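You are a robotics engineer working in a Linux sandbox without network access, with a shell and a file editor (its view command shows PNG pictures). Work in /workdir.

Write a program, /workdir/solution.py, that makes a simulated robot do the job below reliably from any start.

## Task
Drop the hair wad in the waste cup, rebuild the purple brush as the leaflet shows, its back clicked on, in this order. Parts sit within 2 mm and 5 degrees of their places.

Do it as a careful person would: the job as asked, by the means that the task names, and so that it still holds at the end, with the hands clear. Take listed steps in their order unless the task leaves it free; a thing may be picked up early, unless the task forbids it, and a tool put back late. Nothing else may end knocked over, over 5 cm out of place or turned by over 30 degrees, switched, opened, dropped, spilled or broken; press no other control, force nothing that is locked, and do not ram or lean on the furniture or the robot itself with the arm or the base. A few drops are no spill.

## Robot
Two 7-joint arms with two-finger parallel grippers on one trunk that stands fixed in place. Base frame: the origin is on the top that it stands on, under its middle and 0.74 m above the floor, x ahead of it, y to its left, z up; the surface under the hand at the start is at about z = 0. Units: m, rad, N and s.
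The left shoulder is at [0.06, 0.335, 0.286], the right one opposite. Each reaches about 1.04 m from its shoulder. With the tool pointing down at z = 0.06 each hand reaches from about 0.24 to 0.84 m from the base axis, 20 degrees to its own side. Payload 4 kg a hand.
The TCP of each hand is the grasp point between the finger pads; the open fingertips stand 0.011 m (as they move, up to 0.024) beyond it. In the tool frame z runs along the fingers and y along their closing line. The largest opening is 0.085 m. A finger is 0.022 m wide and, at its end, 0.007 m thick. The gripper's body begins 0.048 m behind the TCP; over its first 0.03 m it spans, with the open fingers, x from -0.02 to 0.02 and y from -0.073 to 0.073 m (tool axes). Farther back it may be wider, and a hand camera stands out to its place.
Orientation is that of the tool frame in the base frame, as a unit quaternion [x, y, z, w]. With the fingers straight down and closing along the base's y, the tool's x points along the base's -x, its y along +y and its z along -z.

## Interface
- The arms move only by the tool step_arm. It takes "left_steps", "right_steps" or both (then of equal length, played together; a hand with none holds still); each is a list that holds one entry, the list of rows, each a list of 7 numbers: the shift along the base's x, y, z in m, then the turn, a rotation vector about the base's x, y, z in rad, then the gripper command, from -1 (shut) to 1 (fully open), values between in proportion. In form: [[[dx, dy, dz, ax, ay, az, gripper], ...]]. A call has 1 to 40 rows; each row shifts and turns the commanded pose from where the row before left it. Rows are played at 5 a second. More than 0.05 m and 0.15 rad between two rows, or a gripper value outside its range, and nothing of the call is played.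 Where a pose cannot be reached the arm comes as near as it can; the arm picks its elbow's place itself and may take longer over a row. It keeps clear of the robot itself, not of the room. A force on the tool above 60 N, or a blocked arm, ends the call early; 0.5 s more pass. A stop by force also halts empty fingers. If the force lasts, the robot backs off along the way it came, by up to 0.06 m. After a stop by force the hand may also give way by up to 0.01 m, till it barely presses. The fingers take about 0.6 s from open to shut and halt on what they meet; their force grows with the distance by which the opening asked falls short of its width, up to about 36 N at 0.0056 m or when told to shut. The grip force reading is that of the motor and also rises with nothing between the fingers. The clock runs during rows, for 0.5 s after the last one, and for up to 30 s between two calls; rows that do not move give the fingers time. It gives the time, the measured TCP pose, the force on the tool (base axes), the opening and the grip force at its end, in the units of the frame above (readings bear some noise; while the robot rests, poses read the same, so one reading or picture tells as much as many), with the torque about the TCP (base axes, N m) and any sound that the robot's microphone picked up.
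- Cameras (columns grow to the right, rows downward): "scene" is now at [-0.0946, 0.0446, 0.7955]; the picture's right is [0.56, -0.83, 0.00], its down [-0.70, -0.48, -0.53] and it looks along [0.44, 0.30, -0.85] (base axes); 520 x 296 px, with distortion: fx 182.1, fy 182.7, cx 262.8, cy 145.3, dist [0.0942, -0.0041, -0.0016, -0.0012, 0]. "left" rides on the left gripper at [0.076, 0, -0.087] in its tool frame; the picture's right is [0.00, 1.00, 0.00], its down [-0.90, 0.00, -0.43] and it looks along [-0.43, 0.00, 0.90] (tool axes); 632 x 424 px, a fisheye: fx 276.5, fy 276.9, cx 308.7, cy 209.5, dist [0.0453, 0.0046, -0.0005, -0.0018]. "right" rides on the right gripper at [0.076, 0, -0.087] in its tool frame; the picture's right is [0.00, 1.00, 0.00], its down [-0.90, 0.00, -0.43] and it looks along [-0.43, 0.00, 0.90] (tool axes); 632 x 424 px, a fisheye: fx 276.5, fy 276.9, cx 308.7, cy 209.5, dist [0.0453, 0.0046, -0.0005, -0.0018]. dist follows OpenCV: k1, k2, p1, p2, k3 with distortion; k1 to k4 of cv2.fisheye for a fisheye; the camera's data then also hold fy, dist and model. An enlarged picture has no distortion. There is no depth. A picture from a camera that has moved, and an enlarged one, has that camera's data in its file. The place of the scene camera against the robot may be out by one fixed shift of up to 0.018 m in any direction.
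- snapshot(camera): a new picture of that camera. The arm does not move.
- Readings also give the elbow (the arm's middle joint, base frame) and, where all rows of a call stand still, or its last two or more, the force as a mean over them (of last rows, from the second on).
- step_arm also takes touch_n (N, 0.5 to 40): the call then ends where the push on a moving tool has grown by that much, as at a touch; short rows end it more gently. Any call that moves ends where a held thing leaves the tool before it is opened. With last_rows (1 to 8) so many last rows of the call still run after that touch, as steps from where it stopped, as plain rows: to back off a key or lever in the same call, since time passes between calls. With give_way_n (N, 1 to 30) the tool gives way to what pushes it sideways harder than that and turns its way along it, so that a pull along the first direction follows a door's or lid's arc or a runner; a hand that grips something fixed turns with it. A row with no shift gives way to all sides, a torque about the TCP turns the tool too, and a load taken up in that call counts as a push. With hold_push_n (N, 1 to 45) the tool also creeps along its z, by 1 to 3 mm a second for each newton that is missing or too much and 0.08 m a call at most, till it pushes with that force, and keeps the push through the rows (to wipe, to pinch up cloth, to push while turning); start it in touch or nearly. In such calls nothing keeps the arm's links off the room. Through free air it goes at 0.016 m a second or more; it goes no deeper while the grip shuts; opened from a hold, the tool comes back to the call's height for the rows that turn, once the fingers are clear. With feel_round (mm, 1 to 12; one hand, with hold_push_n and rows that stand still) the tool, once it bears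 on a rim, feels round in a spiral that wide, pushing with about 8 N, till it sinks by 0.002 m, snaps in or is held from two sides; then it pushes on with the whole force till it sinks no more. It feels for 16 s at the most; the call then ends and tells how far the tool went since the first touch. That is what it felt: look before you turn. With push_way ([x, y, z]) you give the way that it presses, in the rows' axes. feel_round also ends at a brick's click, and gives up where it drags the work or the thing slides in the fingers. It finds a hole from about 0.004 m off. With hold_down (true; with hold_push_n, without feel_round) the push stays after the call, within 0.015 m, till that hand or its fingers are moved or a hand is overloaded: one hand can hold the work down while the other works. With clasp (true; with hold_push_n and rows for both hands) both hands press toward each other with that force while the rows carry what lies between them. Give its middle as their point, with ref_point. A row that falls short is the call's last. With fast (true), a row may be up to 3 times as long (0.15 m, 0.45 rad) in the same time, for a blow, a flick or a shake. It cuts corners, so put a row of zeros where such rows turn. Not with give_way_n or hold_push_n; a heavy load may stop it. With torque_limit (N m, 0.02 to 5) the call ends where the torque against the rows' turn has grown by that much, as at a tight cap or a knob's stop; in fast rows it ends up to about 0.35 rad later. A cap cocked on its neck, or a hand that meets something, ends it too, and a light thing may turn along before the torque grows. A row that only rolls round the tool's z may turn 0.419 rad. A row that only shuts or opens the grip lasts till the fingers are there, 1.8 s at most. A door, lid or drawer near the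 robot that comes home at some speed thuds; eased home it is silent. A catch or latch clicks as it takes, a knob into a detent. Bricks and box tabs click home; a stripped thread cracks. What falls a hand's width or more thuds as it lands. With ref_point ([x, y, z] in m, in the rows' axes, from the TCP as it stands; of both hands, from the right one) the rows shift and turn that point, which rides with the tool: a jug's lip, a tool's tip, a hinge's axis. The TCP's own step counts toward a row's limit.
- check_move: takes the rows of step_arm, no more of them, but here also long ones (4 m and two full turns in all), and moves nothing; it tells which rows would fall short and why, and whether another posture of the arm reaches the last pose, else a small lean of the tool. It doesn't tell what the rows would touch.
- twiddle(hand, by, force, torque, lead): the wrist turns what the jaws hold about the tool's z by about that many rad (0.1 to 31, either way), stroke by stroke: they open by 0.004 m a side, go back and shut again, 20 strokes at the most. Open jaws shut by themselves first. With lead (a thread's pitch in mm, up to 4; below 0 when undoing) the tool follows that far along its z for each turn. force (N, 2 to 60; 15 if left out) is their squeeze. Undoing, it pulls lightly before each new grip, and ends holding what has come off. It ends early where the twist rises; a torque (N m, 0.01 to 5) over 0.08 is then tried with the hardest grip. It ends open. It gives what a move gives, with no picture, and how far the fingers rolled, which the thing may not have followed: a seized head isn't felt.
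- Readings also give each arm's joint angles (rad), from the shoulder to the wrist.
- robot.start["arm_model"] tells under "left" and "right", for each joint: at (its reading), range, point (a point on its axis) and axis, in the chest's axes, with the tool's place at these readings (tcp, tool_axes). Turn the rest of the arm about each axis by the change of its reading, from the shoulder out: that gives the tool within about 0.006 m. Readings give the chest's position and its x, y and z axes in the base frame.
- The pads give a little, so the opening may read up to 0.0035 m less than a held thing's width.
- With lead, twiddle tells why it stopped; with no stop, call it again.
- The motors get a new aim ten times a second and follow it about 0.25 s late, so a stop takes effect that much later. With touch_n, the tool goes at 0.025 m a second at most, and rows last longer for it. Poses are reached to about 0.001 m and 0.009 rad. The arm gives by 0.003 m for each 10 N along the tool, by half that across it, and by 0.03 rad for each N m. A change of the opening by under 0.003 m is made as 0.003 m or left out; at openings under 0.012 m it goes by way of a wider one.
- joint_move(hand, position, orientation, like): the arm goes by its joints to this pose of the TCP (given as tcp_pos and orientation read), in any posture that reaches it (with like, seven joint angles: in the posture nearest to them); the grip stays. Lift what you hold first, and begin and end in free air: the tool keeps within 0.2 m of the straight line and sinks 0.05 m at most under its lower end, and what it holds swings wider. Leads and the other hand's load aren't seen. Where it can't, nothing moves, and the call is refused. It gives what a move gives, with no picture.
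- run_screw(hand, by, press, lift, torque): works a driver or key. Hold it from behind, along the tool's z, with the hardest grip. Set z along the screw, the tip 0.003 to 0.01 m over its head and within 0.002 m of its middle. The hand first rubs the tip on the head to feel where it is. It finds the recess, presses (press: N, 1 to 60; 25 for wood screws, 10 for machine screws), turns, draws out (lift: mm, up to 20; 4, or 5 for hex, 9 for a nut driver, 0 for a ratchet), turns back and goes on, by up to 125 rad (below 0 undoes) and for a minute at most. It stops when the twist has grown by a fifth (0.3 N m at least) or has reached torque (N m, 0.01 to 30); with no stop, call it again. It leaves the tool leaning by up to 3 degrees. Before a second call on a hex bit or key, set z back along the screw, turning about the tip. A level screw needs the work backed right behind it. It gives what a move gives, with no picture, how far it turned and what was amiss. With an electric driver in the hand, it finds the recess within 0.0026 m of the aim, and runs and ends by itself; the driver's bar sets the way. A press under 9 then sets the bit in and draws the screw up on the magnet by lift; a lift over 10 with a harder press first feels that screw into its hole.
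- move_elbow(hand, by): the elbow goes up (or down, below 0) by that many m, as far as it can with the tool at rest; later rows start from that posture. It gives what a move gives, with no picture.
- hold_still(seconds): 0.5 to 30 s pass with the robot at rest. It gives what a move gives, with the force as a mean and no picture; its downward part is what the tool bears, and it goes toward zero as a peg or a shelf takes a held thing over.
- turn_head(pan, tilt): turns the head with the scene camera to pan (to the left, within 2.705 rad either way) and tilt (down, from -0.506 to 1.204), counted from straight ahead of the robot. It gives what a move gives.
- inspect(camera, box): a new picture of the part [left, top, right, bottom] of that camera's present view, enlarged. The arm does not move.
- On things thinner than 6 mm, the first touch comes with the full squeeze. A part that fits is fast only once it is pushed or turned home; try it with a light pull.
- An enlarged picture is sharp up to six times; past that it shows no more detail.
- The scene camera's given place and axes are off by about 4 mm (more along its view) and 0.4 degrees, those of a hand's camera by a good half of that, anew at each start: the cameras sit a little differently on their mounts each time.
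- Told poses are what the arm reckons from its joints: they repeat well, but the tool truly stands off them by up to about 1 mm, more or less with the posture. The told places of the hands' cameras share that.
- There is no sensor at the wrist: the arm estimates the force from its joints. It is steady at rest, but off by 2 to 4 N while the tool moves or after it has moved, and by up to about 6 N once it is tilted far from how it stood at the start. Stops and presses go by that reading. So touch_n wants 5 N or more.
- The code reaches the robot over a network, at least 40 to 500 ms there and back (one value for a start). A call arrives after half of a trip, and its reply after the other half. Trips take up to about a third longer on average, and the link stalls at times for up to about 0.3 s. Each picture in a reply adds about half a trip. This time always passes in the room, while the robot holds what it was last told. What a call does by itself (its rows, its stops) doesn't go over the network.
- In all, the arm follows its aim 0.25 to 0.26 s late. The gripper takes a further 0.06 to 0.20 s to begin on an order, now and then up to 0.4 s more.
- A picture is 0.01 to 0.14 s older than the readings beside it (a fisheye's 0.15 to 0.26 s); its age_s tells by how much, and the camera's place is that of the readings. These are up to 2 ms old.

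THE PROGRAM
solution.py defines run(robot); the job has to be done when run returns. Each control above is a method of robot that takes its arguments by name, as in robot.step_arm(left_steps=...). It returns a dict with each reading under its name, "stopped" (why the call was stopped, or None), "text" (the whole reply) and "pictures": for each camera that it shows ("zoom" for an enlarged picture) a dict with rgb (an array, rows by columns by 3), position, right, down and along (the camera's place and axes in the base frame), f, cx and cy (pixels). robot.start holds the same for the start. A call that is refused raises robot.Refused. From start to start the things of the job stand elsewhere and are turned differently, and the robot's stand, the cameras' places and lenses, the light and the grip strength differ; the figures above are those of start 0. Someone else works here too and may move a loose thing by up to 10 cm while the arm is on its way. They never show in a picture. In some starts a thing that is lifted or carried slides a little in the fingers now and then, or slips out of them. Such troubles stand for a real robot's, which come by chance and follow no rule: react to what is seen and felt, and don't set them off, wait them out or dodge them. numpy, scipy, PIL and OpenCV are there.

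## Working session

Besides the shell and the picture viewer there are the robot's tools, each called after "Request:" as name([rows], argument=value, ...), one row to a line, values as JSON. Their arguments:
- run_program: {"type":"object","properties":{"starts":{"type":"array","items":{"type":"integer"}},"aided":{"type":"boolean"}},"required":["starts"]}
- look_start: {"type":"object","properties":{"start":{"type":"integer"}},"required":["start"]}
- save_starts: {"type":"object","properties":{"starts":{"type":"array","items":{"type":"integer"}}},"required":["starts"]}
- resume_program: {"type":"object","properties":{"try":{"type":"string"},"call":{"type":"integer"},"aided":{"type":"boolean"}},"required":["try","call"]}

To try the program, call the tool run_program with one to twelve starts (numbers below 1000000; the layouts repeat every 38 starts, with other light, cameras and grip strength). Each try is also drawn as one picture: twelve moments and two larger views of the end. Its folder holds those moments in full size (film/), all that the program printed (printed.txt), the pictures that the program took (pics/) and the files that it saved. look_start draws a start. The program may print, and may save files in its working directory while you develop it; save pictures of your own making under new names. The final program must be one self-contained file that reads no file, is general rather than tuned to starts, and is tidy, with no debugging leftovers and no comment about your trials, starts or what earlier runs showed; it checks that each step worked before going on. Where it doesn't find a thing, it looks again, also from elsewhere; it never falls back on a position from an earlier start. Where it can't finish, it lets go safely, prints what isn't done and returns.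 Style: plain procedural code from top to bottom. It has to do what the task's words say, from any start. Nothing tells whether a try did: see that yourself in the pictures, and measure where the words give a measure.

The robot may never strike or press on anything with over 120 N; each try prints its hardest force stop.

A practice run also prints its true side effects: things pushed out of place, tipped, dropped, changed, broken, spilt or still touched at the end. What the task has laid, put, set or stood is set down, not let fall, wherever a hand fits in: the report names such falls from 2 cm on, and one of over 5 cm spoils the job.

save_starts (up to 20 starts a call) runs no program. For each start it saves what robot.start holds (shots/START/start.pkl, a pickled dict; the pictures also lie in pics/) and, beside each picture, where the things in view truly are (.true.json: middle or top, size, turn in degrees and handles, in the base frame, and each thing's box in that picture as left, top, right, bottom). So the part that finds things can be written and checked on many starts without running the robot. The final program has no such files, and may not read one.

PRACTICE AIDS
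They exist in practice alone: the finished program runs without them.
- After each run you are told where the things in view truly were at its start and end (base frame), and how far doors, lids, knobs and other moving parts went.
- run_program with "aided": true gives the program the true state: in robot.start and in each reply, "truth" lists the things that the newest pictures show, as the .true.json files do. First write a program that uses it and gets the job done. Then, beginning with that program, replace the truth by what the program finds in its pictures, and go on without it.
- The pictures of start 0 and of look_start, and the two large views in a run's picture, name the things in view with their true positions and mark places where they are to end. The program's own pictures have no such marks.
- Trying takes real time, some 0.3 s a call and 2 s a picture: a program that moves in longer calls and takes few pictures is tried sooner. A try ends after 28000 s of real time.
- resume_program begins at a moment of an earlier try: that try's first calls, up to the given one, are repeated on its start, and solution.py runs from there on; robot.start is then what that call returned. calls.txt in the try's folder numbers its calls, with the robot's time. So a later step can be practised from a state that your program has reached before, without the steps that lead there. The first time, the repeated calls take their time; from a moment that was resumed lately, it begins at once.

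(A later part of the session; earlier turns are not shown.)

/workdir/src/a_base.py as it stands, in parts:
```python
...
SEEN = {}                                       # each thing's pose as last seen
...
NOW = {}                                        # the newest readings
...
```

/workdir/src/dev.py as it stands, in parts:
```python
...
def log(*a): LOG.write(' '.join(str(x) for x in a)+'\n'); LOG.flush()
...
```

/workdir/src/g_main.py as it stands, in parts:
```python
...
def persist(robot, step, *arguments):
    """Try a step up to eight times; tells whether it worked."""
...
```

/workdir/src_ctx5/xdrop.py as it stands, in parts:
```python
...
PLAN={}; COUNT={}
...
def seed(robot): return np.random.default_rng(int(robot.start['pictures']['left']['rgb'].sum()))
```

Request:
run_program(starts=[2,11,37,17,22,24,25,33,34,8], aided=true)

```text
start 2: the program ran to its end; ended at 338 s after 223 calls; force stops 0; side effects: none; picture: runs/026_start2/film.png
truly, at the start (base frame, m): hair wad middle [0.423, 0.665, 0.051], turned 0.0 degrees; waste cup top [0.38, 0.773, 0.016], turned -90.0 degrees; red brush cushion middle [0.389, 0.09, 0.014], turned 91.0 degrees; pin row middle [0.402, 0.555, 0.027], turned 0.0 degrees; pin row middle [0.402, 0.513, 0.027], turned 0.0 degrees; pin row middle [0.402, 0.471, 0.027], turned 0.0 degrees; pin row middle [0.402, 0.429, 0.027], turned 0.0 degrees; pin row middle [0.402, 0.387, 0.027], turned 0.0 degrees; pin row middle [0.402, 0.345, 0.027], turned 0.0 degrees; pin row middle [0.402, 0.303, 0.027], turned 0.0 degrees; pin row middle [0.402, 0.261, 0.027], turned 0.0 degrees; pin row middle [0.402, 0.219, 0.027], turned 0.0 degrees; pin row middle [0.402, 0.177, 0.027], turned 0.0 degrees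; purple brush back middle [0.275, 0.144, 0.019], turned -92.0 degrees; brush leaflet middle [0.598, 0.564, 0.133], turned -87.0 degrees; purple brush handle middle [0.295, 0.455, 0.043], turned -90.0 degrees
truly, at the end (base frame, m): hair wad middle [0.344, 0.701, 0.023], turned -35.0 degrees; waste cup top [0.38, 0.773, 0.016], turned -90.0 degrees; red brush cushion middle [0.389, 0.09, 0.014], turned 91.0 degrees; pin row middle [0.402, 0.555, 0.027], turned 0.0 degrees; pin row middle [0.402, 0.513, 0.027], turned 0.0 degrees; pin row middle [0.402, 0.471, 0.027], turned 0.0 degrees; pin row middle [0.402, 0.429, 0.027], turned 0.0 degrees; pin row middle [0.402, 0.387, 0.027], turned 0.0 degrees; pin row middle [0.402, 0.345, 0.027], turned 0.0 degrees; pin row middle [0.403, 0.303, 0.027], turned 0.0 degrees; pin row middle [0.402, 0.26, 0.027], turned 0.0 degrees; pin row middle [0.402, 0.219, 0.027], turned 0.0 degrees; pin row middle [0.402, 0.177, 0.027], turned 0.0 degrees; purple brush back middle [0.275, 0.144, 0.019], turned -92.0 degrees; purple brush handle middle [0.295, 0.455, 0.043], turned -90.0 degrees; brush board middle [0.35, 0.475, 0.023], turned -90.0 degrees
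strip_brush: injected drop
bin_wad: injected drop
bin_wad: no room to grip the wad
bin_wad: no room to grip the wad
bin_wad: no room to grip the wad
bin_wad: no room to grip the wad
bin_wad: no room to grip the wad
bin_wad: no room to grip the wad
bin_wad: no room to grip the wad
ok False

start 11: the program ran to its end; ended at 260 s after 159 calls; force stops 0; side effects: none; picture: runs/026_start11/film.png
truly, at the start (base frame, m): hair wad middle [0.452, 0.541, 0.051], turned -2.0 degrees; waste cup top [0.38, 0.673, 0.016], turned -90.0 degrees; red brush cushion middle [0.244, 0.198, 0.02], turned 66.0 degrees; pin row middle [0.402, 0.455, 0.027], turned 0.0 degrees; pin row middle [0.402, 0.413, 0.027], turned 0.0 degrees; pin row middle [0.402, 0.371, 0.027], turned 0.0 degrees; pin row middle [0.402, 0.329, 0.027], turned 0.0 degrees; pin row middle [0.402, 0.287, 0.027], turned 0.0 degrees; pin row middle [0.402, 0.245, 0.027], turned 0.0 degrees; pin row middle [0.402, 0.203, 0.027], turned 0.0 degrees; pin row middle [0.402, 0.161, 0.027], turned 0.0 degrees; pin row middle [0.402, 0.119, 0.027], turned 0.0 degrees; pin row middle [0.402, 0.077, 0.027], turned 0.0 degrees; purple brush back middle [0.285, 0.058, 0.019], turned -103.0 degrees; hairbrush middle [0.379, 0.543, 0.029], turned -2.0 degrees; brush leaflet middle [0.621, 0.369, 0.133], turned -91.0 degrees
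truly, at the end (base frame, m): hair wad middle [0.38, 0.676, 0.026], turned 8.0 degrees; waste cup top [0.38, 0.673, 0.016], turned -90.0 degrees; red brush cushion middle [0.244, 0.198, 0.02], turned 66.0 degrees; pin row middle [0.402, 0.455, 0.027], turned 0.0 degrees; pin row middle [0.402, 0.413, 0.027], turned 0.0 degrees; pin row middle [0.402, 0.371, 0.027], turned 0.0 degrees; pin row middle [0.402, 0.329, 0.027], turned 0.0 degrees; pin row middle [0.402, 0.287, 0.027], turned 0.0 degrees; pin row middle [0.402, 0.245, 0.027], turned 0.0 degrees; pin row middle [0.402, 0.203, 0.027], turned 0.0 degrees; pin row middle [0.403, 0.16, 0.027], turned 0.0 degrees; pin row middle [0.402, 0.119, 0.027], turned 0.0 degrees; pin row middle [0.402, 0.077, 0.027], turned 0.0 degrees; purple brush back middle [0.285, 0.058, 0.019], turned -103.0 degrees; waste cup middle [0.38, 0.673, 0.042], turned -90.0 degrees; hairbrush middle [0.379, 0.542, 0.029], turned -1.0 degrees
bin_wad: injected drop
return_brush: injected drop
ok True

start 37: the program ran to its end; ended at 240 s after 174 calls; force stops 0; side effects: none; picture: runs/026_start37/film.png
truly, at the start (base frame, m): hair wad middle [0.373, 0.615, 0.051], turned 0.0 degrees; waste cup top [0.402, 0.71, 0.016], turned 91.0 degrees; red brush cushion middle [0.176, 0.207, 0.019], turned 178.0 degrees; pin row middle [0.352, 0.505, 0.027], turned 0.0 degrees; pin row middle [0.352, 0.463, 0.027], turned 0.0 degrees; pin row middle [0.352, 0.421, 0.027], turned 0.0 degrees; pin row middle [0.352, 0.379, 0.027], turned 0.0 degrees; pin row middle [0.352, 0.337, 0.027], turned 0.0 degrees; pin row middle [0.352, 0.295, 0.027], turned 0.0 degrees; pin row middle [0.352, 0.253, 0.027], turned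 0.0 degrees; pin row middle [0.352, 0.211, 0.027], turned 0.0 degrees; pin row middle [0.352, 0.169, 0.027], turned 0.0 degrees; pin row middle [0.352, 0.127, 0.027], turned 0.0 degrees; purple brush back middle [0.211, 0.089, 0.019], turned -49.0 degrees; brush leaflet middle [0.584, 0.426, 0.133], turned -94.0 degrees; waste cup middle [0.402, 0.71, 0.042], turned 91.0 degrees
truly, at the end (base frame, m): hair wad middle [0.353, 0.453, 0.036], turned -2.0 degrees; waste cup top [0.402, 0.71, 0.016], turned 91.0 degrees; red brush cushion middle [0.176, 0.207, 0.019], turned 178.0 degrees; pin row middle [0.352, 0.505, 0.027], turned 0.0 degrees; pin row middle [0.352, 0.463, 0.027], turned 0.0 degrees; pin row middle [0.352, 0.421, 0.027], turned 0.0 degrees; pin row middle [0.352, 0.379, 0.027], turned 0.0 degrees; pin row middle [0.352, 0.337, 0.027], turned 0.0 degrees; pin row middle [0.352, 0.295, 0.027], turned 0.0 degrees; pin row middle [0.352, 0.253, 0.027], turned 0.0 degrees; pin row middle [0.352, 0.211, 0.027], turned 0.0 degrees; pin row middle [0.352, 0.169, 0.027], turned 0.0 degrees; pin row middle [0.352, 0.127, 0.027], turned 0.0 degrees; purple brush back middle [0.211, 0.089, 0.019], turned -49.0 degrees; waste cup middle [0.402, 0.71, 0.042], turned 91.0 degrees; brush board middle [0.3, 0.425, 0.023], turned -90.0 degrees
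strip_brush: injected drop
bin_wad: injected drop
bin_wad: no room to grip the wad
bin_wad: no room to grip the wad
bin_wad: no room to grip the wad
bin_wad: no room to grip the wad
bin_wad: no room to grip the wad
bin_wad: no room to grip the wad
bin_wad: no room to grip the wad
ok False

start 17: the program ran to its end; ended at 357 s after 254 calls; force stops 0; side effects: none; picture: runs/026_start17/film.png
truly, at the start (base frame, m): hair wad middle [0.373, 0.615, 0.051], turned 0.0 degrees; waste cup top [0.33, 0.723, 0.016], turned -90.0 degrees; red brush cushion middle [0.156, 0.194, 0.015], turned 132.0 degrees; pin row middle [0.352, 0.505, 0.027], turned 0.0 degrees; pin row middle [0.352, 0.463, 0.027], turned 0.0 degrees; pin row middle [0.352, 0.421, 0.027], turned 0.0 degrees; pin row middle [0.352, 0.379, 0.027], turned 0.0 degrees; pin row middle [0.352, 0.337, 0.027], turned 0.0 degrees; pin row middle [0.352, 0.295, 0.027], turned 0.0 degrees; pin row middle [0.352, 0.253, 0.027], turned 0.0 degrees; pin row middle [0.352, 0.211, 0.027], turned 0.0 degrees; pin row middle [0.352, 0.169, 0.027], turned 0.0 degrees; pin row middle [0.352, 0.127, 0.027], turned 0.0 degrees; purple brush back middle [0.183, 0.053, 0.014], turned 49.0 degrees; brush leaflet middle [0.562, 0.323, 0.133], turned -86.0 degrees; hairbrush middle [0.3, 0.615, 0.029], turned 0.0 degrees
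truly, at the end (base frame, m): hair wad middle [0.333, 0.728, 0.026], turned 172.0 degrees; waste cup top [0.333, 0.725, 0.016], turned -93.0 degrees; red brush cushion middle [0.156, 0.194, 0.015], turned 132.0 degrees; pin row middle [0.352, 0.505, 0.027], turned 0.0 degrees; pin row middle [0.352, 0.463, 0.027], turned 0.0 degrees; pin row middle [0.352, 0.421, 0.027], turned 0.0 degrees; pin row middle [0.352, 0.378, 0.027], turned 0.0 degrees; pin row middle [0.352, 0.337, 0.027], turned 0.0 degrees; pin row middle [0.352, 0.295, 0.027], turned 0.0 degrees; pin row middle [0.352, 0.252, 0.027], turned 0.0 degrees; pin row middle [0.352, 0.211, 0.027], turned 0.0 degrees; pin row middle [0.352, 0.169, 0.027], turned 0.0 degrees; pin row middle [0.352, 0.127, 0.027], turned 0.0 degrees; purple brush back middle [0.183, 0.053, 0.014], turned 49.0 degrees; hairbrush middle [0.304, 0.615, 0.029], turned 2.0 degrees; waste cup middle [0.333, 0.725, 0.042], turned -93.0 degrees
bin_wad: injected drop
bin_wad: lost sight of the cup
bin_wad: lost sight of the wad
bin_wad: no room to grip the wad
return_brush: injected drop
ok True

start 22: the program ran to its end; ended at 272 s after 155 calls; force stops 0; side effects: none; picture: runs/026_start22/film.png
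truly, at the start (base frame, m): hair wad middle [0.446, 0.564, 0.051], turned 11.0 degrees; waste cup top [0.38, 0.673, 0.016], turned -90.0 degrees; red brush cushion middle [0.302, 0.148, 0.02], turned -103.0 degrees; pin row middle [0.402, 0.455, 0.027], turned 0.0 degrees; pin row middle [0.402, 0.413, 0.027], turned 0.0 degrees; pin row middle [0.402, 0.371, 0.027], turned 0.0 degrees; pin row middle [0.402, 0.329, 0.027], turned 0.0 degrees; pin row middle [0.402, 0.287, 0.027], turned 0.0 degrees; pin row middle [0.402, 0.245, 0.027], turned 0.0 degrees; pin row middle [0.402, 0.203, 0.027], turned 0.0 degrees; pin row middle [0.402, 0.161, 0.027], turned 0.0 degrees; pin row middle [0.402, 0.119, 0.027], turned 0.0 degrees; pin row middle [0.402, 0.077, 0.027], turned 0.0 degrees; purple brush back middle [0.233, 0.029, 0.015], turned -18.0 degrees; hairbrush middle [0.375, 0.55, 0.029], turned 11.0 degrees; purple brush handle middle [0.295, 0.355, 0.043], turned -90.0 degrees
truly, at the end (base frame, m): hair wad middle [0.373, 0.674, 0.026], turned -26.0 degrees; waste cup top [0.373, 0.673, 0.016], turned -91.0 degrees; red brush cushion middle [0.302, 0.148, 0.02], turned -103.0 degrees; pin row middle [0.402, 0.455, 0.027], turned 0.0 degrees; pin row middle [0.402, 0.412, 0.027], turned 0.0 degrees; pin row middle [0.402, 0.371, 0.027], turned 0.0 degrees; pin row middle [0.402, 0.329, 0.027], turned 0.0 degrees; pin row middle [0.402, 0.287, 0.027], turned 0.0 degrees; pin row middle [0.402, 0.245, 0.027], turned 0.0 degrees; pin row middle [0.402, 0.203, 0.027], turned 0.0 degrees; pin row middle [0.402, 0.161, 0.027], turned 0.0 degrees; pin row middle [0.402, 0.119, 0.027], turned 0.0 degrees; pin row middle [0.402, 0.077, 0.027], turned 0.0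 degrees; purple brush back middle [0.233, 0.029, 0.015], turned -18.0 degrees; waste cup middle [0.373, 0.673, 0.042], turned -91.0 degrees; hairbrush middle [0.373, 0.55, 0.029], turned 14.0 degrees
bin_wad: injected drop
return_brush: injected drop
ok True

start 24: the program ran to its end; ended at 260 s after 166 calls; force stops 0; side effects: none; picture: runs/026_start24/film.png
truly, at the start (base frame, m): hair wad middle [0.404, 0.618, 0.051], turned 0.0 degrees; waste cup top [0.33, 0.723, 0.016], turned -90.0 degrees; red brush cushion middle [0.163, 0.233, 0.017], turned 155.0 degrees; pin row middle [0.352, 0.505, 0.027], turned 0.0 degrees; pin row middle [0.352, 0.463, 0.027], turned 0.0 degrees; pin row middle [0.352, 0.421, 0.027], turned 0.0 degrees; pin row middle [0.352, 0.379, 0.027], turned 0.0 degrees; pin row middle [0.352, 0.337, 0.027], turned 0.0 degrees; pin row middle [0.352, 0.295, 0.027], turned 0.0 degrees; pin row middle [0.352, 0.253, 0.027], turned 0.0 degrees; pin row middle [0.352, 0.211, 0.027], turned 0.0 degrees; pin row middle [0.352, 0.169, 0.027], turned 0.0 degrees; pin row middle [0.352, 0.127, 0.027], turned 0.0 degrees; purple brush back middle [0.241, 0.095, 0.019], turned 116.0 degrees; brush leaflet middle [0.552, 0.349, 0.133], turned -85.0 degrees; hairbrush middle [0.331, 0.618, 0.029], turned 0.0 degrees
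truly, at the end (base frame, m): hair wad middle [0.33, 0.731, 0.027], turned 8.0 degrees; waste cup top [0.33, 0.728, 0.016], turned -90.0 degrees; red brush cushion middle [0.163, 0.233, 0.017], turned 155.0 degrees; pin row middle [0.353, 0.505, 0.027], turned 0.0 degrees; pin row middle [0.352, 0.462, 0.027], turned 0.0 degrees; pin row middle [0.352, 0.421, 0.027], turned 0.0 degrees; pin row middle [0.352, 0.379, 0.027], turned 0.0 degrees; pin row middle [0.352, 0.337, 0.027], turned 0.0 degrees; pin row middle [0.352, 0.295, 0.027], turned 0.0 degrees; pin row middle [0.352, 0.253, 0.027], turned 0.0 degrees; pin row middle [0.352, 0.211, 0.027], turned 0.0 degrees; pin row middle [0.352, 0.169, 0.027], turned 0.0 degrees; pin row middle [0.352, 0.127, 0.027], turned 0.0 degrees; purple brush back middle [0.241, 0.095, 0.019], turned 116.0 degrees; hairbrush middle [0.331, 0.619, 0.029], turned 0.0 degrees; waste cup middle [0.33, 0.728, 0.042], turned -90.0 degrees
strip_brush: injected drop
bin_wad: injected drop
ok True

start 25: the program ran to its end; ended at 420 s after 247 calls; force stops 0; side effects: none; picture: runs/026_start25/film.png
truly, at the start (base frame, m): hair wad middle [0.291, 0.578, 0.051], turned 179.0 degrees; waste cup top [0.33, 0.723, 0.016], turned -90.0 degrees; red brush cushion middle [0.164, 0.223, 0.017], turned 23.0 degrees; pin row middle [0.352, 0.505, 0.027], turned 0.0 degrees; pin row middle [0.352, 0.463, 0.027], turned 0.0 degrees; pin row middle [0.352, 0.421, 0.027], turned 0.0 degrees; pin row middle [0.352, 0.379, 0.027], turned 0.0 degrees; pin row middle [0.352, 0.337, 0.027], turned 0.0 degrees; pin row middle [0.352, 0.295, 0.027], turned 0.0 degrees; pin row middle [0.352, 0.253, 0.027],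 turned 0.0 degrees; pin row middle [0.352, 0.211, 0.027], turned 0.0 degrees; pin row middle [0.352, 0.169, 0.027], turned 0.0 degrees; pin row middle [0.352, 0.127, 0.027], turned 0.0 degrees; purple brush back middle [0.202, 0.126, 0.019], turned -175.0 degrees; hairbrush middle [0.363, 0.576, 0.029], turned 179.0 degrees; waste cup middle [0.33, 0.723, 0.042], turned -90.0 degrees
truly, at the end (base frame, m): hair wad middle [0.286, 0.356, 0.032], turned -28.0 degrees; red brush cushion middle [0.159, 0.216, 0.017], turned 17.0 degrees; pin row middle [0.347, 0.496, 0.027], turned 0.0 degrees; pin row middle [0.347, 0.455, 0.027], turned 0.0 degrees; pin row middle [0.347, 0.413, 0.027], turned 0.0 degrees; pin row middle [0.346, 0.371, 0.027], turned 0.0 degrees; pin row middle [0.347, 0.328, 0.027], turned 0.0 degrees; pin row middle [0.346, 0.286, 0.027], turned 0.0 degrees; pin row middle [0.346, 0.245, 0.027], turned 0.0 degrees; pin row middle [0.346, 0.203, 0.027], turned 0.0 degrees; pin row middle [0.346, 0.161, 0.027], turned 0.0 degrees; pin row middle [0.346, 0.119, 0.027], turned 0.0 degrees; purple brush back middle [0.196, 0.118, 0.019], turned -175.0 degrees; brush board middle [0.295, 0.417, 0.023], turned -90.0 degrees; purple brush handle middle [0.239, 0.397, 0.043], turned -90.0 degrees; yellow t-shirt middle [0.153, -0.135, 0.035], its own corners (two of the hem, then the upper outer ends) [[0.073, -0.129, 0.002], [0.152, -0.109, 0.001], [0.171, -0.233, 0.001], [0.093, -0.061, 0.003]], the middle of its top edge [0.246, -0.187, 0.002], 18% lying open
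strip_brush: injected drop
bin_wad: injected drop
bin_wad: the wad slipped out
bin_wad: no room to grip the wad
bin_wad: the left hand missed its grip
bin_wad: no room to grip the wad
bin_wad: no room to grip the wad
bin_wad: no room to grip the wad
bin_wad: the left hand missed its grip
ok False

start 33: the program ran to its end; ended at 307 s after 214 calls; force stops 1, the hardest at 60 N; side effects: none; picture: runs/026_start33/film.png
truly, at the start (base frame, m): hair wad middle [0.373, 0.615, 0.051], turned 0.0 degrees; waste cup top [0.33, 0.723, 0.016], turned -90.0 degrees; red brush cushion middle [0.162, 0.227, 0.016], turned 171.0 degrees; pin row middle [0.352, 0.505, 0.027], turned 0.0 degrees; pin row middle [0.352, 0.463, 0.027], turned 0.0 degrees; pin row middle [0.352, 0.421, 0.027], turned 0.0 degrees; pin row middle [0.352, 0.379, 0.027], turned 0.0 degrees; pin row middle [0.352, 0.337, 0.027], turned 0.0 degrees; pin row middle [0.352, 0.295, 0.027], turned 0.0 degrees; pin row middle [0.352, 0.253, 0.027], turned 0.0 degrees; pin row middle [0.352, 0.211, 0.027], turned 0.0 degrees; pin row middle [0.352, 0.169, 0.027], turned 0.0 degrees; pin row middle [0.352, 0.127, 0.027], turned 0.0 degrees; purple brush back middle [0.172, 0.117, 0.016], turned -52.0 degrees; hairbrush middle [0.3, 0.615, 0.029], turned 0.0 degrees; waste cup middle [0.33, 0.723, 0.042], turned -90.0 degrees
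truly, at the end (base frame, m): hair wad middle [0.22, 0.174, 0.023], turned 57.0 degrees; red brush cushion middle [0.163, 0.228, 0.016], turned 169.0 degrees; pin row middle [0.352, 0.505, 0.027], turned 0.0 degrees; pin row middle [0.352, 0.463, 0.027], turned 0.0 degrees; pin row middle [0.352, 0.421, 0.027], turned 0.0 degrees; pin row middle [0.352, 0.379, 0.027], turned 0.0 degrees; pin row middle [0.352, 0.337, 0.027], turned 0.0 degrees; pin row middle [0.352, 0.295, 0.027], turned 0.0 degrees; pin row middle [0.352, 0.253, 0.027], turned 0.0 degrees; pin row middle [0.352, 0.211, 0.027], turned 0.0 degrees; pin row middle [0.352, 0.169, 0.027], turned 0.0 degrees; pin row middle [0.352, 0.127, 0.027], turned 0.0 degrees; purple brush back middle [0.162, 0.104, 0.015], turned -49.0 degrees; brush board middle [0.3, 0.425, 0.023], turned -90.0 degrees; purple brush handle middle [0.245, 0.406, 0.043], turned -90.0 degrees; yellow t-shirt middle [0.153, -0.135, 0.035], its own corners (two of the hem, then the upper outer ends) [[0.073, -0.129, 0.002], [0.152, -0.109, 0.001], [0.171, -0.233, 0.001], [0.093, -0.062, 0.003]], the middle of its top edge [0.246, -0.187, 0.002], 18% lying open
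strip_brush: injected drop
bin_wad: injected drop
bin_wad: the left hand missed its grip
bin_wad: stopped in row 7 (left hand): the held thing left the tool; the commanded pose is now the measured one
bin_wad: the left hand missed its grip
bin_wad: the left hand missed its grip
bin_wad: the left hand missed its grip
bin_wad: the wad did not come up
bin_wad: the left hand can't get a view
ok False

start 34: the program ran to its end; ended at 381 s after 218 calls; force stops 0; side effects: none; picture: runs/026_start34/film.png
truly, at the start (base frame, m): hair wad middle [0.372, 0.615, 0.051], turned 0.0 degrees; waste cup top [0.33, 0.723, 0.016], turned -90.0 degrees; red brush cushion middle [0.181, 0.245, 0.02], turned -80.0 degrees; pin row middle [0.352, 0.505, 0.027], turned 0.0 degrees; pin row middle [0.352, 0.463, 0.027], turned 0.0 degrees; pin row middle [0.352, 0.421, 0.027], turned 0.0 degrees; pin row middle [0.352, 0.379, 0.027], turned 0.0 degrees; pin row middle [0.352, 0.337, 0.027], turned 0.0 degrees; pin row middle [0.352, 0.295, 0.027], turned 0.0 degrees; pin row middle [0.352, 0.253, 0.027], turned 0.0 degrees; pin row middle [0.352, 0.211, 0.027], turned 0.0 degrees; pin row middle [0.352, 0.169, 0.027], turned 0.0 degrees; pin row middle [0.352, 0.127, 0.027], turned 0.0 degrees; purple brush back middle [0.218, 0.121, 0.019], turned 102.0 degrees; brush leaflet middle [0.568, 0.393, 0.133], turned -98.0 degrees; purple brush handle middle [0.245, 0.405, 0.043], turned -90.0 degrees
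truly, at the end (base frame, m): hair wad middle [0.335, 0.017, 0.011], turned 4.0 degrees; red brush cushion middle [0.181, 0.245, 0.02], turned -80.0 degrees; pin row middle [0.352, 0.505, 0.027], turned 0.0 degrees; pin row middle [0.352, 0.463, 0.027], turned 0.0 degrees; pin row middle [0.352, 0.421, 0.027], turned 0.0 degrees; pin row middle [0.352, 0.379, 0.027], turned 0.0 degrees; pin row middle [0.352, 0.337, 0.027], turned 0.0 degrees; pin row middle [0.352, 0.295, 0.027], turned 0.0 degrees; pin row middle [0.352, 0.253, 0.027], turned 0.0 degrees; pin row middle [0.352, 0.211, 0.027], turned 0.0 degrees; pin row middle [0.352, 0.169, 0.027], turned 0.0 degrees; pin row middle [0.352, 0.127, 0.027], turned 0.0 degrees; purple brush back middle [0.218, 0.121, 0.019], turned 102.0 degrees; waste cup middle [0.33, 0.723, 0.042], turned -90.0 degrees; brush board middle [0.3, 0.425, 0.023], turned -90.0 degrees; purple brush handle middle [0.245, 0.405, 0.043], turned -90.0 degrees
strip_brush: injected drop
bin_wad: injected drop
bin_wad: the left hand missed its grip
bin_wad: the left hand missed its grip
bin_wad: the left hand missed its grip
bin_wad: the left hand missed its grip
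bin_wad: the left hand missed its grip
bin_wad: the left hand missed its grip
bin_wad: the left hand missed its grip
ok False

start 8: the program ran to its end; ended at 420 s after 242 calls; force stops 0; side effects: none; picture: runs/026_start8/film.png
truly, at the start (base frame, m): hair wad middle [0.373, 0.615, 0.051], turned 0.0 degrees; waste cup top [0.33, 0.723, 0.016], turned -90.0 degrees; red brush cushion middle [0.221, 0.234, 0.02], turned 67.0 degrees; pin row middle [0.352, 0.505, 0.027], turned 0.0 degrees; pin row middle [0.352, 0.463, 0.027], turned 0.0 degrees; pin row middle [0.352, 0.421, 0.027], turned 0.0 degrees; pin row middle [0.352, 0.379, 0.027], turned 0.0 degrees; pin row middle [0.352, 0.337, 0.027], turned 0.0 degrees; pin row middle [0.352, 0.295, 0.027], turned 0.0 degrees; pin row middle [0.352, 0.253, 0.027], turned 0.0 degrees; pin row middle [0.352, 0.211, 0.027], turned 0.0 degrees; pin row middle [0.352, 0.169, 0.027], turned 0.0 degrees; pin row middle [0.352, 0.127, 0.027], turned 0.0 degrees; purple brush back middle [0.192, 0.109, 0.019], turned -167.0 degrees; hairbrush middle [0.3, 0.615, 0.029], turned 0.0 degrees; purple brush handle middle [0.245, 0.405, 0.043], turned -90.0 degrees
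truly, at the end (base frame, m): red brush cushion middle [0.221, 0.234, 0.02], turned 67.0 degrees; pin row middle [0.352, 0.505, 0.027], turned 0.0 degrees; pin row middle [0.352, 0.463, 0.027], turned 0.0 degrees; pin row middle [0.352, 0.421, 0.027], turned 0.0 degrees; pin row middle [0.352, 0.379, 0.027], turned 0.0 degrees; pin row middle [0.352, 0.337, 0.027], turned 0.0 degrees; pin row middle [0.352, 0.295, 0.027], turned 0.0 degrees; pin row middle [0.352, 0.253, 0.027], turned 0.0 degrees; pin row middle [0.352, 0.211, 0.027], turned 0.0 degrees; pin row middle [0.352, 0.169, 0.027], turned 0.0 degrees; pin row middle [0.352, 0.127, 0.027], turned 0.0 degrees; purple brush back middle [0.192, 0.109, 0.019], turned -167.0 degrees; waste cup middle [0.326, 0.723, 0.042], turned -90.0 degrees; brush board middle [0.3, 0.425, 0.023], turned -90.0 degrees; purple brush handle middle [0.245, 0.405, 0.043], turned -90.0 degrees; yellow t-shirt middle [0.153, -0.135, 0.035], its own corners (two of the hem, then the upper outer ends) [[0.073, -0.129, 0.002], [0.152, -0.109, 0.001], [0.171, -0.233, 0.001], [0.093, -0.062, 0.003]], the middle of its top edge [0.246, -0.187, 0.002], 18% lying open
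bin_wad: injected drop
return_brush: injected drop
return_brush: lost sight of the brush
return_brush: lost sight of the brush
return_brush: lost sight of the brush
return_brush: lost sight of the brush
return_brush: lost sight of the brush
return_brush: lost sight of the brush
return_brush: lost sight of the brush
ok False
```

```bash
cd /workdir; for s in 2 34 33; do echo == $s; awk '/INJECT wad/{p=1} p' runs/026_start$s/log.txt | cut -c1-170 | grep -v "put_back\|SETBACK in bin\|search cup\|wad_in_cup" | head -34; done
```

```text
== 2
#91 t0 INJECT wad 0.88 [358.5 775.6 191.5] y0.1 t179.5
   moved #95 hair wad [0.547, -0.029, 0.039] [0.344, 0.701, 0.023] -35.0 2
#110 t186 search wad [350.0 697.0 24.0] y143.0 t0.0 s0.74 T[([344, 701, 23], -35.0, 2)]
#114 t192 search wad [343.0 702.0 24.0] y146.0 t0.0 s0.55 T[([344, 701, 23], -35.0, 2)]
#118 t197 search wad [342.0 701.0 24.0] y147.0 t0.0 s0.76 T[([344, 701, 23], -35.0, 2)]
#122 t203 search wad None s0.24 T[([344, 701, 23], -35.0, 2)]
#122 t203 find_in_depth wad [343.0 702.0 24.0] y146.0 t0.0 T[([344, 701, 23], -35.0, 2)]
#122 t203 best_grasp wad of 450: None
#132 t216 search wad [343.0 702.0 24.0] y148.0 t0.0 s0.79 T[([344, 701, 23], -35.0, 2)]
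#132 t216 find_in_depth wad [343.0 702.0 24.0] y148.0 t0.0 T[([344, 701, 23], -35.0, 2)]
#132 t216 best_grasp wad of 450: None
#142 t230 search wad [343.0 702.0 24.0] y145.0 t0.0 s0.68 T[([344, 701, 23], -35.0, 2)]
#146 t234 search wad [342.0 701.0 24.0] y147.0 t0.0 s0.75 T[([344, 701, 23], -35.0, 2)]
#150 t241 search wad None s0.35 T[([344, 701, 23], -35.0, 2)]
#150 t241 find_in_depth wad [343.0 702.0 24.0] y145.0 t0.0 T[([344, 701, 23], -35.0, 2)]
#150 t241 best_grasp wad of 450: None
#160 t254 search wad [343.0 702.0 24.0] y146.0 t0.0 s0.58 T[([344, 701, 23], -35.0, 2)]
#164 t258 search wad [342.0 700.0 24.0] y147.0 t0.0 s0.77 T[([344, 701, 23], -35.0, 2)]
#168 t264 search wad None s0.35 T[([344, 701, 23], -35.0, 2)]
#168 t264 find_in_depth wad [343.0 702.0 24.0] y146.0 t0.0 T[([344, 701, 23], -35.0, 2)]
#168 t264 best_grasp wad of 450: None
#178 t277 search wad [342.0 702.0 24.0] y145.0 t0.0 s0.56 T[([344, 701, 23], -35.0, 2)]
#182 t281 search wad [342.0 701.0 24.0] y148.0 t0.0 s0.75 T[([344, 701, 23], -35.0, 2)]
#186 t287 search wad None s0.25 T[([344, 701, 23], -35.0, 2)]
#186 t287 find_in_depth wad [342.0 702.0 24.0] y145.0 t0.0 T[([344, 701, 23], -35.0, 2)]
#186 t287 best_grasp wad of 450: None
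#196 t299 search wad [342.0 703.0 24.0] y146.0 t0.0 s0.57 T[([344, 701, 23], -35.0, 2)]
#200 t303 search wad [343.0 700.0 24.0] y150.0 t0.0 s0.77 T[([344, 701, 23], -35.0, 2)]
#204 t310 search wad None s0.37 T[([344, 701, 23], -35.0, 2)]
#204 t310 find_in_depth wad [342.0 703.0 24.0] y146.0 t0.0 T[([344, 701, 23], -35.0, 2)]
#204 t310 best_grasp wad of 450: None
#214 t323 search wad [342.0 703.0 24.0] y146.0 t0.0 s0.58 T[([344, 701, 23], -35.0, 2)]
#218 t327 search wad [342.0 701.0 24.0] y148.0 t0.0 s0.79 T[([344, 701, 23], -35.0, 2)]
#222 t333 search wad None s0.26 T[([344, 701, 23], -35.0, 2)]
== 34
#88 t0 INJECT wad 0.18 [300.1 82.2 139.7] y0.1 t179.6
   moved #92 hair wad [0.495, -0.03, 0.039] [0.335, 0.017, 0.011] 4.0 3
#101 t186 search wad None s0.24 T[([335, 17, 11], 4.0, 3)]
#104 t190 search wad [337.6 19.5 12.0] y3.0 t0.0 s0.71 T[([335, 17, 11], 4.0, 3)]
#108 t194 search wad [338.6 18.5 12.0] y3.0 t0.0 s0.71 T[([335, 17, 11], 4.0, 3)]
#108 t194 find_in_depth wad [338.6 18.5 12.0] y3.0 t0.0 T[([335, 17, 11], 4.0, 3)]
#109 t194 best_grasp wad of 450: ('left', np.float64(-1.0), '[338.6 18.5 48.0] y3.0 t180.0', 0.08)
#115 SETBACK in close_on the left hand missed its grip
#125 t220 search wad [338.6 18.5 12.0] y3.0 t0.0 s0.70 T[([335, 17, 11], 4.0, 3)]
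#125 t220 find_in_depth wad [338.6 18.5 12.0] y3.0 t0.0 T[([335, 17, 11], 4.0, 3)]
#126 t220 best_grasp wad of 450: ('left', np.float64(-1.0), '[338.6 18.5 48.0] y-177.0 t180.0', 0.08)
#132 SETBACK in close_on the left hand missed its grip
#142 t251 search wad [338.6 18.5 12.0] y5.0 t0.0 s0.67 T[([335, 17, 11], 4.0, 3)]
#142 t251 find_in_depth wad [338.6 18.5 12.0] y5.0 t0.0 T[([335, 17, 11], 4.0, 3)]
#143 t251 best_grasp wad of 450: ('left', np.float64(-0.2), '[323.6 17.2 48.0] y5.0 t180.0', 0.08)
#149 SETBACK in close_on the left hand missed its grip
#159 t276 search wad [337.6 17.5 12.0] y5.0 t0.0 s0.69 T[([335, 17, 11], 4.0, 3)]
#159 t276 find_in_depth wad [337.6 17.5 12.0] y5.0 t0.0 T[([335, 17, 11], 4.0, 3)]
#160 t276 best_grasp wad of 450: ('left', np.float64(-0.2), '[352.5 18.8 48.0] y5.0 t180.0', 0.08)
#166 SETBACK in close_on the left hand missed its grip
#176 t303 search wad [337.6 17.5 12.0] y3.0 t0.0 s0.68 T[([335, 17, 11], 4.0, 3)]
#176 t303 find_in_depth wad [337.6 17.5 12.0] y3.0 t0.0 T[([335, 17, 11], 4.0, 3)]
#177 t303 best_grasp wad of 450: ('left', np.float64(-0.2), '[322.6 16.7 48.0] y-177.0 t180.0', 0.08)
#183 SETBACK in close_on the left hand missed its grip
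#193 t334 search wad [337.6 17.5 12.0] y5.0 t0.0 s0.68 T[([335, 17, 11], 4.0, 3)]
#193 t334 find_in_depth wad [337.6 17.5 12.0] y5.0 t0.0 T[([335, 17, 11], 4.0, 3)]
#194 t334 best_grasp wad of 450: ('left', np.float64(0.5), '[307.7 14.9 48.0] y5.0 t180.0', 0.08)
#200 SETBACK in close_on the left hand missed its grip
#210 t359 search wad [337.6 18.5 12.0] y5.0 t0.0 s0.67 T[([335, 17, 11], 4.0, 3)]
#210 t359 find_in_depth wad [337.6 18.5 12.0] y5.0 t0.0 T[([335, 17, 11], 4.0, 3)]
#211 t359 best_grasp wad of 450: ('left', np.float64(0.5), '[367.5 21.1 48.0] y-175.0 t180.0', 0.08)
#217 SETBACK in close_on the left hand missed its grip
wall {'step_arm': 424, 'joint_move': 17, 'snapshot': 79, 'inspect': 7, 'check_move': 33} cpu 23
== 33
#83 t0 INJECT wad 0.25 [302.2 163.5 148.6] y0.0 t179.8
   moved #87 hair wad [0.497, -0.092, 0.039] [0.274, 0.05, 0.016] -33.0 16
#96 t154 search wad None s0.23 T[([274, 50, 16], -33.0, 16)]
#99 t158 search wad [277.2 51.7 12.0] y145.0 t0.0 s0.75 T[([274, 50, 16], -33.0, 16)]
#103 t165 search wad [275.2 51.7 12.0] y147.0 t0.0 s0.86 T[([274, 50, 16], -33.0, 16)]
#103 t165 find_in_depth wad [275.2 51.7 12.0] y147.0 t0.0 T[([274, 50, 16], -33.0, 16)]
#104 t165 best_grasp wad of 450: ('left', np.float64(-1.5), '[300.4 35.3 38.0] y147.0 t180.0', 0.08)
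#110 SETBACK in close_on the left hand missed its grip
   moved #114 hair wad [0.274, 0.05, 0.016] [0.269, 0.051, 0.016] -30.0 16
#120 t192 search wad [270.2 51.7 12.0] y150.0 t0.0 s0.85 T[([269, 51, 16], -30.0, 16)]
#120 t192 find_in_depth wad [270.2 51.7 12.0] y150.0 t0.0 T[([269, 51, 16], -30.0, 16)]
#121 t192 best_grasp wad of 450: ('left', np.float64(-1.0), '[296.2 36.7 38.0] y-30.0 t180.0', 0.08)
#125 t204 close_on left [297.9 36.2 44.6] y-30.3 t179.5 w0.026 cost -1.0
  #129 heard thud
  #129 stop stopped in row 7 (left hand): the held thing left the tool;  [0.2987, 0.1758, 0.1424] 0.0 0.2507
   moved #134 hair wad [0.269, 0.051, 0.016] [0.226, 0.171, 0.023] 26.0 2
#143 t221 search wad [231.0 176.0 24.0] y28.0 t0.0 s0.79 T[([226, 171, 23], 26.0, 2)]
#147 t224 search wad [232.0 174.0 24.0] y30.0 t0.0 s0.65 T[([226, 171, 23], 26.0, 2)]
#147 t224 find_in_depth wad [232.0 174.0 24.0] y30.0 t0.0 T[([226, 171, 23], 26.0, 2)]
#148 t224 best_grasp wad of 450: ('left', np.float64(-2.0), '[236.7 176.7 49.3] y30.0 t165.0', 0.08)
#154 SETBACK in close_on the left hand missed its grip
   moved #158 hair wad [0.226, 0.171, 0.023] [0.22, 0.169, 0.023] 35.0 3
#164 t246 search wad [223.0 170.0 24.0] y37.0 t0.0 s0.73 T[([220, 169, 23], 35.0, 3)]
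#164 t246 find_in_depth wad [223.0 170.0 24.0] y37.0 t0.0 T[([220, 169, 23], 35.0, 3)]
#165 t246 best_grasp wad of 450: ('left', np.float64(-2.0), '[227.3 173.3 49.3] y-143.0 t165.0', 0.08)
  #169 stop stopped in row 1 (left hand): the force on the tool passed i [0.2273, 0.1741, 0.0568] 0.0 0.2507
#171 SETBACK in close_on the left hand missed its grip
   moved #175 hair wad [0.22, 0.169, 0.023] [0.218, 0.165, 0.023] 39.0 2
   moved #175 purple brush back [0.172, 0.117, 0.016] [0.169, 0.114, 0.016] -49.0 11
#181 t272 search wad [221.0 166.0 24.0] y45.0 t0.0 s0.76 T[([218, 165, 23], 39.0, 2)]
#181 t272 find_in_depth wad [221.0 166.0 24.0] y45.0 t0.0 T[([218, 165, 23], 39.0, 2)]
#182 t272 best_grasp wad of 450: ('left', np.float64(-2.0), '[224.8 169.8 49.3] y45.0 t165.0', 0.08)
#188 SETBACK in close_on the left hand missed its grip
   moved #192 hair wad [0.218, 0.165, 0.023] [0.217, 0.162, 0.023] 46.0 3
```

```bash
cd /workdir; for s in 37 25 17; do echo == $s; awk '/INJECT wad/{p=1} p' runs/026_start$s/log.txt | cut -c1-170 | grep -v "put_back\|SETBACK in bin\|wad_in_cup" | head -$([ $s = 37 ] && echo 12 || echo 45); done;  echo == 8; awk '/INJECT brush/{p=1} p' runs/026_start8/log.txt | cut -c1-170 | head -16
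```

```text
== 37
#80 t0 INJECT wad 0.64 [361.6 527.6 177.2] y-0.1 t179.6
   moved #84 hair wad [0.502, -0.03, 0.039] [0.353, 0.453, 0.036] -2.0 68
#84 t140 search cup [403.0 713.0 67.0] y0.0 t0.0 s0.88 T[([], 91.0, None)]
#88 t143 search cup [402.0 710.0 67.0] y0.0 t0.0 s0.88 T[([], 91.0, None)]
#93 t147 search wad [356.0 452.0 24.0] y1.0 t0.0 s0.67 T[([353, 453, 36], -2.0, 68)]
#97 t149 search wad [355.0 452.0 24.0] y0.0 t0.0 s0.44 T[([353, 453, 36], -2.0, 68)]
#101 t154 search wad None s0.28 T[([353, 453, 36], -2.0, 68)]
#101 t154 find_in_depth wad [355.0 452.0 24.0] y0.0 t0.0 T[([353, 453, 36], -2.0, 68)]
#101 t154 best_grasp wad of 450: None
#105 t159 search cup [402.0 710.0 67.0] y0.0 t0.0 s0.89 T[([], 91.0, None)]
#111 t163 search wad [355.0 451.0 24.0] y-1.0 t0.0 s0.50 T[([353, 453, 36], -2.0, 68)]
#111 t163 find_in_depth wad [355.0 451.0 24.0] y-1.0 t0.0 T[([353, 453, 36], -2.0, 68)]
== 25
#88 t0 INJECT wad 0.53 [304.8 420.9 168.0] y-0.3 t179.5
   moved #92 hair wad [0.497, -0.029, 0.039] [0.285, 0.367, 0.026] -24.0 156
#92 t172 search cup [329.0 727.0 67.0] y0.0 t0.0 s0.96 T[([], -90.0, None)]
#96 t176 search cup [329.0 723.0 67.0] y0.0 t0.0 s0.75 T[([], -90.0, None)]
#101 t180 search wad [287.0 363.0 24.0] y0.0 t0.0 s0.59 T[([285, 367, 26], -24.0, 156)]
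#105 t184 search wad [285.0 365.0 24.0] y157.0 t0.0 s0.57 T[([285, 367, 26], -24.0, 156)]
#105 t184 find_in_depth wad [285.0 365.0 24.0] y157.0 t0.0 T[([285, 367, 26], -24.0, 156)]
#106 t184 best_grasp wad of 450: ('left', np.float64(4.5), '[294.7 360.9 57.2] y157.0 t150.0', 0.08)
#110 t196 close_on left [297.6 365.2 62.7] y157.2 t150.2 w0.0151 cost 4.5
  #111 stop stopped in row 4 (left hand): the force on the tool changed  [0.2973, 0.3649, 0.0662] 0.0125 0.2505
  #115 stop stopped in row 5 (left hand): the force on the tool changed  [0.2931, 0.3615, 0.0841] 0.0099 0.2505
#117 t206 set_down left [294.7 360.9 57.2] y157.0 t150.0
   moved #121 hair wad [0.285, 0.367, 0.026] [0.286, 0.356, 0.032] -28.0 152
   moved #121 red brush cushion [0.164, 0.223, 0.017] [0.159, 0.216, 0.017] 17.0 13
   moved #121 purple brush back [0.202, 0.126, 0.019] [0.196, 0.118, 0.019] -175.0 0
#121 t213 search cup [323.0 715.0 67.0] y0.0 t0.0 s0.78 T[([], -90.0, None)]
   moved #126 purple brush handle [0.245, 0.405, 0.043] [0.239, 0.397, 0.043] -90.0 0
   moved #126 brush board [0.3, 0.425, 0.023] [0.295, 0.417, 0.023] -90.0 0
#126 t218 search wad [264.0 362.0 24.0] y89.0 t0.0 s0.55 T[([286, 356, 32], -28.0, 152)]
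#130 t223 search wad [290.0 350.0 24.0] y139.0 t0.0 s0.57 T[([286, 356, 32], -28.0, 152)]
#134 t227 search wad [284.3 356.7 41.0] y159.0 t0.0 s0.53 T[([286, 356, 32], -28.0, 152)]
#138 t236 search wad [286.3 358.7 24.0] y164.0 t0.0 s0.61 T[([286, 356, 32], -28.0, 152)]
#142 t243 search wad [267.3 364.7 24.0] y89.0 t0.0 s0.44 T[([286, 356, 32], -28.0, 152)]
#142 t243 find_in_depth wad [277.0 361.8 27.6] y112.5 t60.3 T[([286, 356, 32], -28.0, 152)]
#142 t243 best_grasp wad of 450: None
#146 t249 search cup [324.0 715.0 67.0] y0.0 t0.0 s0.88 T[([], -90.0, None)]
#152 t256 search wad [286.0 352.8 24.0] y155.0 t0.0 s0.57 T[([286, 356, 32], -28.0, 152)]
#156 t264 search wad [287.0 358.8 24.0] y167.0 t0.0 s0.53 T[([286, 356, 32], -28.0, 152)]
#160 t272 search wad [266.0 362.8 24.0] y85.0 t0.0 s0.40 T[([286, 356, 32], -28.0, 152)]
#160 t272 find_in_depth wad [277.0 360.7 31.5] y110.8 t59.3 T[([286, 356, 32], -28.0, 152)]
#161 t272 best_grasp wad of 450: ('left', np.float64(3.4), '[271.4 375.4 75.7] y-69.2 t120.7', 0.08)
#167 SETBACK in close_on the left hand missed its grip
#171 t293 search cup [324.0 715.0 67.0] y0.0 t0.0 s0.82 T[([], -90.0, None)]
#177 t300 search wad [286.0 351.7 24.0] y161.0 t0.0 s0.59 T[([286, 356, 32], -28.0, 152)]
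#181 t308 search wad [288.0 355.7 24.0] y-5.0 t0.0 s0.52 T[([286, 356, 32], -28.0, 152)]
#185 t315 search wad [267.0 363.7 24.0] y89.0 t0.0 s0.52 T[([286, 356, 32], -28.0, 152)]
#185 t315 find_in_depth wad [277.7 360.0 26.0] y115.2 t60.9 T[([286, 356, 32], -28.0, 152)]
#185 t315 best_grasp wad of 450: None
#189 t321 search cup [324.0 715.0 67.0] y0.0 t0.0 s0.81 T[([], -90.0, None)]
#195 t328 search wad [287.7 352.0 24.0] y155.0 t0.0 s0.58 T[([286, 356, 32], -28.0, 152)]
#199 t336 search wad [285.7 357.0 24.0] y161.0 t0.0 s0.52 T[([286, 356, 32], -28.0, 152)]
#203 t344 search wad [266.7 363.0 24.0] y85.0 t0.0 s0.52 T[([286, 356, 32], -28.0, 152)]
#203 t344 find_in_depth wad [276.6 360.0 28.6] y109.3 t57.7 T[([286, 356, 32], -28.0, 152)]
#203 t344 best_grasp wad of 450: None
#207 t349 search cup [324.0 715.0 67.0] y0.0 t0.0 s0.79 T[([], -90.0, None)]
== 17
#62 t0 INJECT wad 0.6 [306.2 458.7 170.6] y0.2 t179.6
   moved #66 hair wad [0.497, -0.031, 0.039] [0.321, 0.405, 0.03] 0.0 126
#66 t119 search cup [331.0 728.0 67.0] y0.0 t0.0 s0.94 T[([], -90.0, None)]
#70 t122 search cup [331.0 724.0 67.0] y0.0 t0.0 s0.80 T[([], -90.0, None)]
#75 t126 search wad [321.0 406.0 24.0] y6.0 t0.0 s0.62 T[([321, 405, 30], 0.0, 126)]
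#79 t129 search wad [323.0 408.0 24.0] y1.0 t0.0 s0.40 T[([321, 405, 30], 0.0, 126)]
#79 t129 find_in_depth wad [323.0 408.0 24.0] y1.0 t0.0 T[([321, 405, 30], 0.0, 126)]
#80 t129 best_grasp wad of 450: ('left', np.float64(-0.5), '[293.0 407.5 40.0] y1.0 t180.0', 0.08)
#84 t136 close_on left [293.3 406.7 39.5] y0.7 t179.6 w0.0173 cost -0.5
   moved #90 hair wad [0.321, 0.405, 0.03] [0.344, 0.72, 0.194] -12.0 88
#90 t142 search cup None s0.34 T[([], -90.0, None)]
   moved #93 hair wad [0.344, 0.72, 0.194] [0.366, 0.467, 0.271] -12.0 88
#93 t146 search cup [331.0 728.0 67.0] y0.0 t0.0 s0.94 T[([], -90.0, None)]
   moved #97 hair wad [0.366, 0.467, 0.271] [0.343, 0.725, 0.194] -11.0 88
#97 t149 search cup None s0.28 T[([330, 723, 42], -90.0, 0)]
   moved #100 hair wad [0.343, 0.725, 0.194] [0.367, 0.466, 0.272] -11.0 88
#100 t152 search cup [331.0 728.0 67.0] y0.0 t0.0 s0.94 T[([], -90.0, None)]
   moved #104 hair wad [0.367, 0.466, 0.272] [0.344, 0.725, 0.193] -11.0 88
#104 t155 search cup None s0.27 T[([330, 723, 42], -90.0, 0)]
   moved #107 hair wad [0.344, 0.725, 0.193] [0.367, 0.467, 0.272] -11.0 88
#107 t158 search cup [331.0 727.0 67.0] y0.0 t0.0 s0.94 T[([], -90.0, None)]
   moved #111 hair wad [0.367, 0.467, 0.272] [0.343, 0.725, 0.193] -11.0 88
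#111 t161 search cup None s0.28 T[([330, 723, 42], -90.0, 0)]
  #115 stop stopped in row 11 (left hand): the force on the tool changed [0.293, 0.4078, 0.0361] 0.0167 0.2511
#117 t172 set_down left [293.0 407.5 40.0] y1.0 t180.0
   moved #120 hair wad [0.343, 0.725, 0.193] [0.33, 0.407, 0.036] -9.0 94
#120 t175 search cup [331.0 727.0 67.0] y0.0 t0.0 s0.94 T[([], -90.0, None)]
#124 t178 search cup [330.0 724.0 67.0] y0.0 t0.0 s0.82 T[([], -90.0, None)]
#129 t182 search wad [332.0 406.0 24.0] y160.0 t0.0 s0.50 T[([330, 407, 36], -9.0, 94)]
#133 t188 search wad None s0.33 T[([330, 407, 36], -9.0, 94)]
#136 t194 search wad [332.0 409.0 24.0] y175.0 t0.0 s0.50 T[([330, 407, 36], -9.0, 94)]
#140 t200 search wad None s0.37 T[([330, 407, 36], -9.0, 94)]
#143 t206 search wad [331.0 406.0 24.0] y160.0 t0.0 s0.51 T[([330, 407, 36], -9.0, 94)]
#147 t212 search wad None s0.33 T[([330, 407, 36], -9.0, 94)]
#150 t218 search wad [331.0 405.0 24.0] y161.0 t0.0 s0.48 T[([330, 407, 36], -9.0, 94)]
#154 t224 search wad None s0.36 T[([330, 407, 36], -9.0, 94)]
#154 SETBACK in find_in_depth lost sight of the wad
#158 t230 search cup [330.0 723.0 67.0] y0.0 t0.0 s0.83 T[([], -90.0, None)]
#163 t234 search wad [331.0 405.0 24.0] y160.0 t0.0 s0.48 T[([330, 407, 36], -9.0, 94)]
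#167 t239 search wad [338.0 405.0 24.0] y5.0 t0.0 s0.48 T[([330, 407, 36], -9.0, 94)]
#167 t239 find_in_depth wad [338.0 405.0 24.0] y5.0 t0.0 T[([330, 407, 36], -9.0, 94)]
#167 t239 best_grasp wad of 450: None
#171 t246 search cup [330.0 723.0 67.0] y0.0 t0.0 s0.86 T[([], -90.0, None)]
#177 t250 search wad [338.0 409.0 24.0] y174.0 t0.0 s0.38 T[([330, 407, 36], -9.0, 94)]
#181 t255 search wad [334.0 409.0 24.0] y162.0 t0.0 s0.53 T[([330, 407, 36], -9.0, 94)]
== 8
#122 t0 INJECT brush 0.18 [287.4 74.4 94.8] y-0.1 t179.5
#122 SETBACK in return_brush injected drop
#123 t204 put_back None
#126 t209 search brush None s0.22 T[([423, -32, 17], 0.0, 0)]
   moved #129 hairbrush [0.423, -0.032, 0.017] [0.333, 0.021, 0.017] -24.0 175
#129 t213 search brush [330.2 16.4 14.0] y-25.0 t0.0 s0.66 T[([333, 21, 17], -24.0, 175)]
#133 t217 search brush [309.2 30.4 14.0] y161.0 t0.0 s0.59 T[([333, 21, 17], -24.0, 175)]
#137 t224 search brush [339.2 16.4 14.0] y-24.0 t0.0 s0.76 T[([333, 21, 17], -24.0, 175)]
#141 t231 search brush [309.2 31.4 14.0] y150.0 t0.0 s0.59 T[([333, 21, 17], -24.0, 175)]
#145 t238 search brush [338.2 16.4 14.0] y-24.0 t0.0 s0.76 T[([333, 21, 17], -24.0, 175)]
#145 SETBACK in find_in_depth lost sight of the brush
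#145 SETBACK in return_brush lost sight of the brush
#145 t238 put_back None
#149 t246 search brush [308.2 31.4 14.0] y150.0 t0.0 s0.59 T[([333, 21, 17], -24.0, 175)]
#153 t254 search brush [338.2 16.4 14.0] y-24.0 t0.0 s0.76 T[([333, 21, 17], -24.0, 175)]
#157 t261 search brush [308.2 31.4 14.0] y150.0 t0.0 s0.59 T[([333, 21, 17], -24.0, 175)]
```

```bash
cd /workdir; cat > src/xb.py <<'E'
def run(robot):
    NOW.update(robot.start); cover=np.zeros(10); r=seed(robot)
    PLAN['cushion',1]=r.uniform(0.1,0.95)
    PLAN['back',1]=r.uniform(0.1,0.95)
    log(PLAN)
    ok=persist(robot,get_ready) and persist(robot,fit_cushion)
    for index in range(2):
        if not ok: break
        PLAN['row',COUNT.get('row',0)+1]=r.uniform(0.2,1.0)
        k=r.integers(1,10)
        if index==1: HOLD[1],HOLD[k]=HOLD[k],HOLD[1]; log('holder',k)
        ok=persist(robot,fit_row,index,cover)
    ok2='cushion' in SEEN and persist(robot,fit_back)
    persist(robot,clear_hands); print('ok',ok,ok2)
HOLD=list(range(10)); _holder=holder
def holder(index): return _holder(HOLD[index])
E
tools/build.sh g_main.py xdrop.py xb.py dev.py
```

```text
(no output)
```

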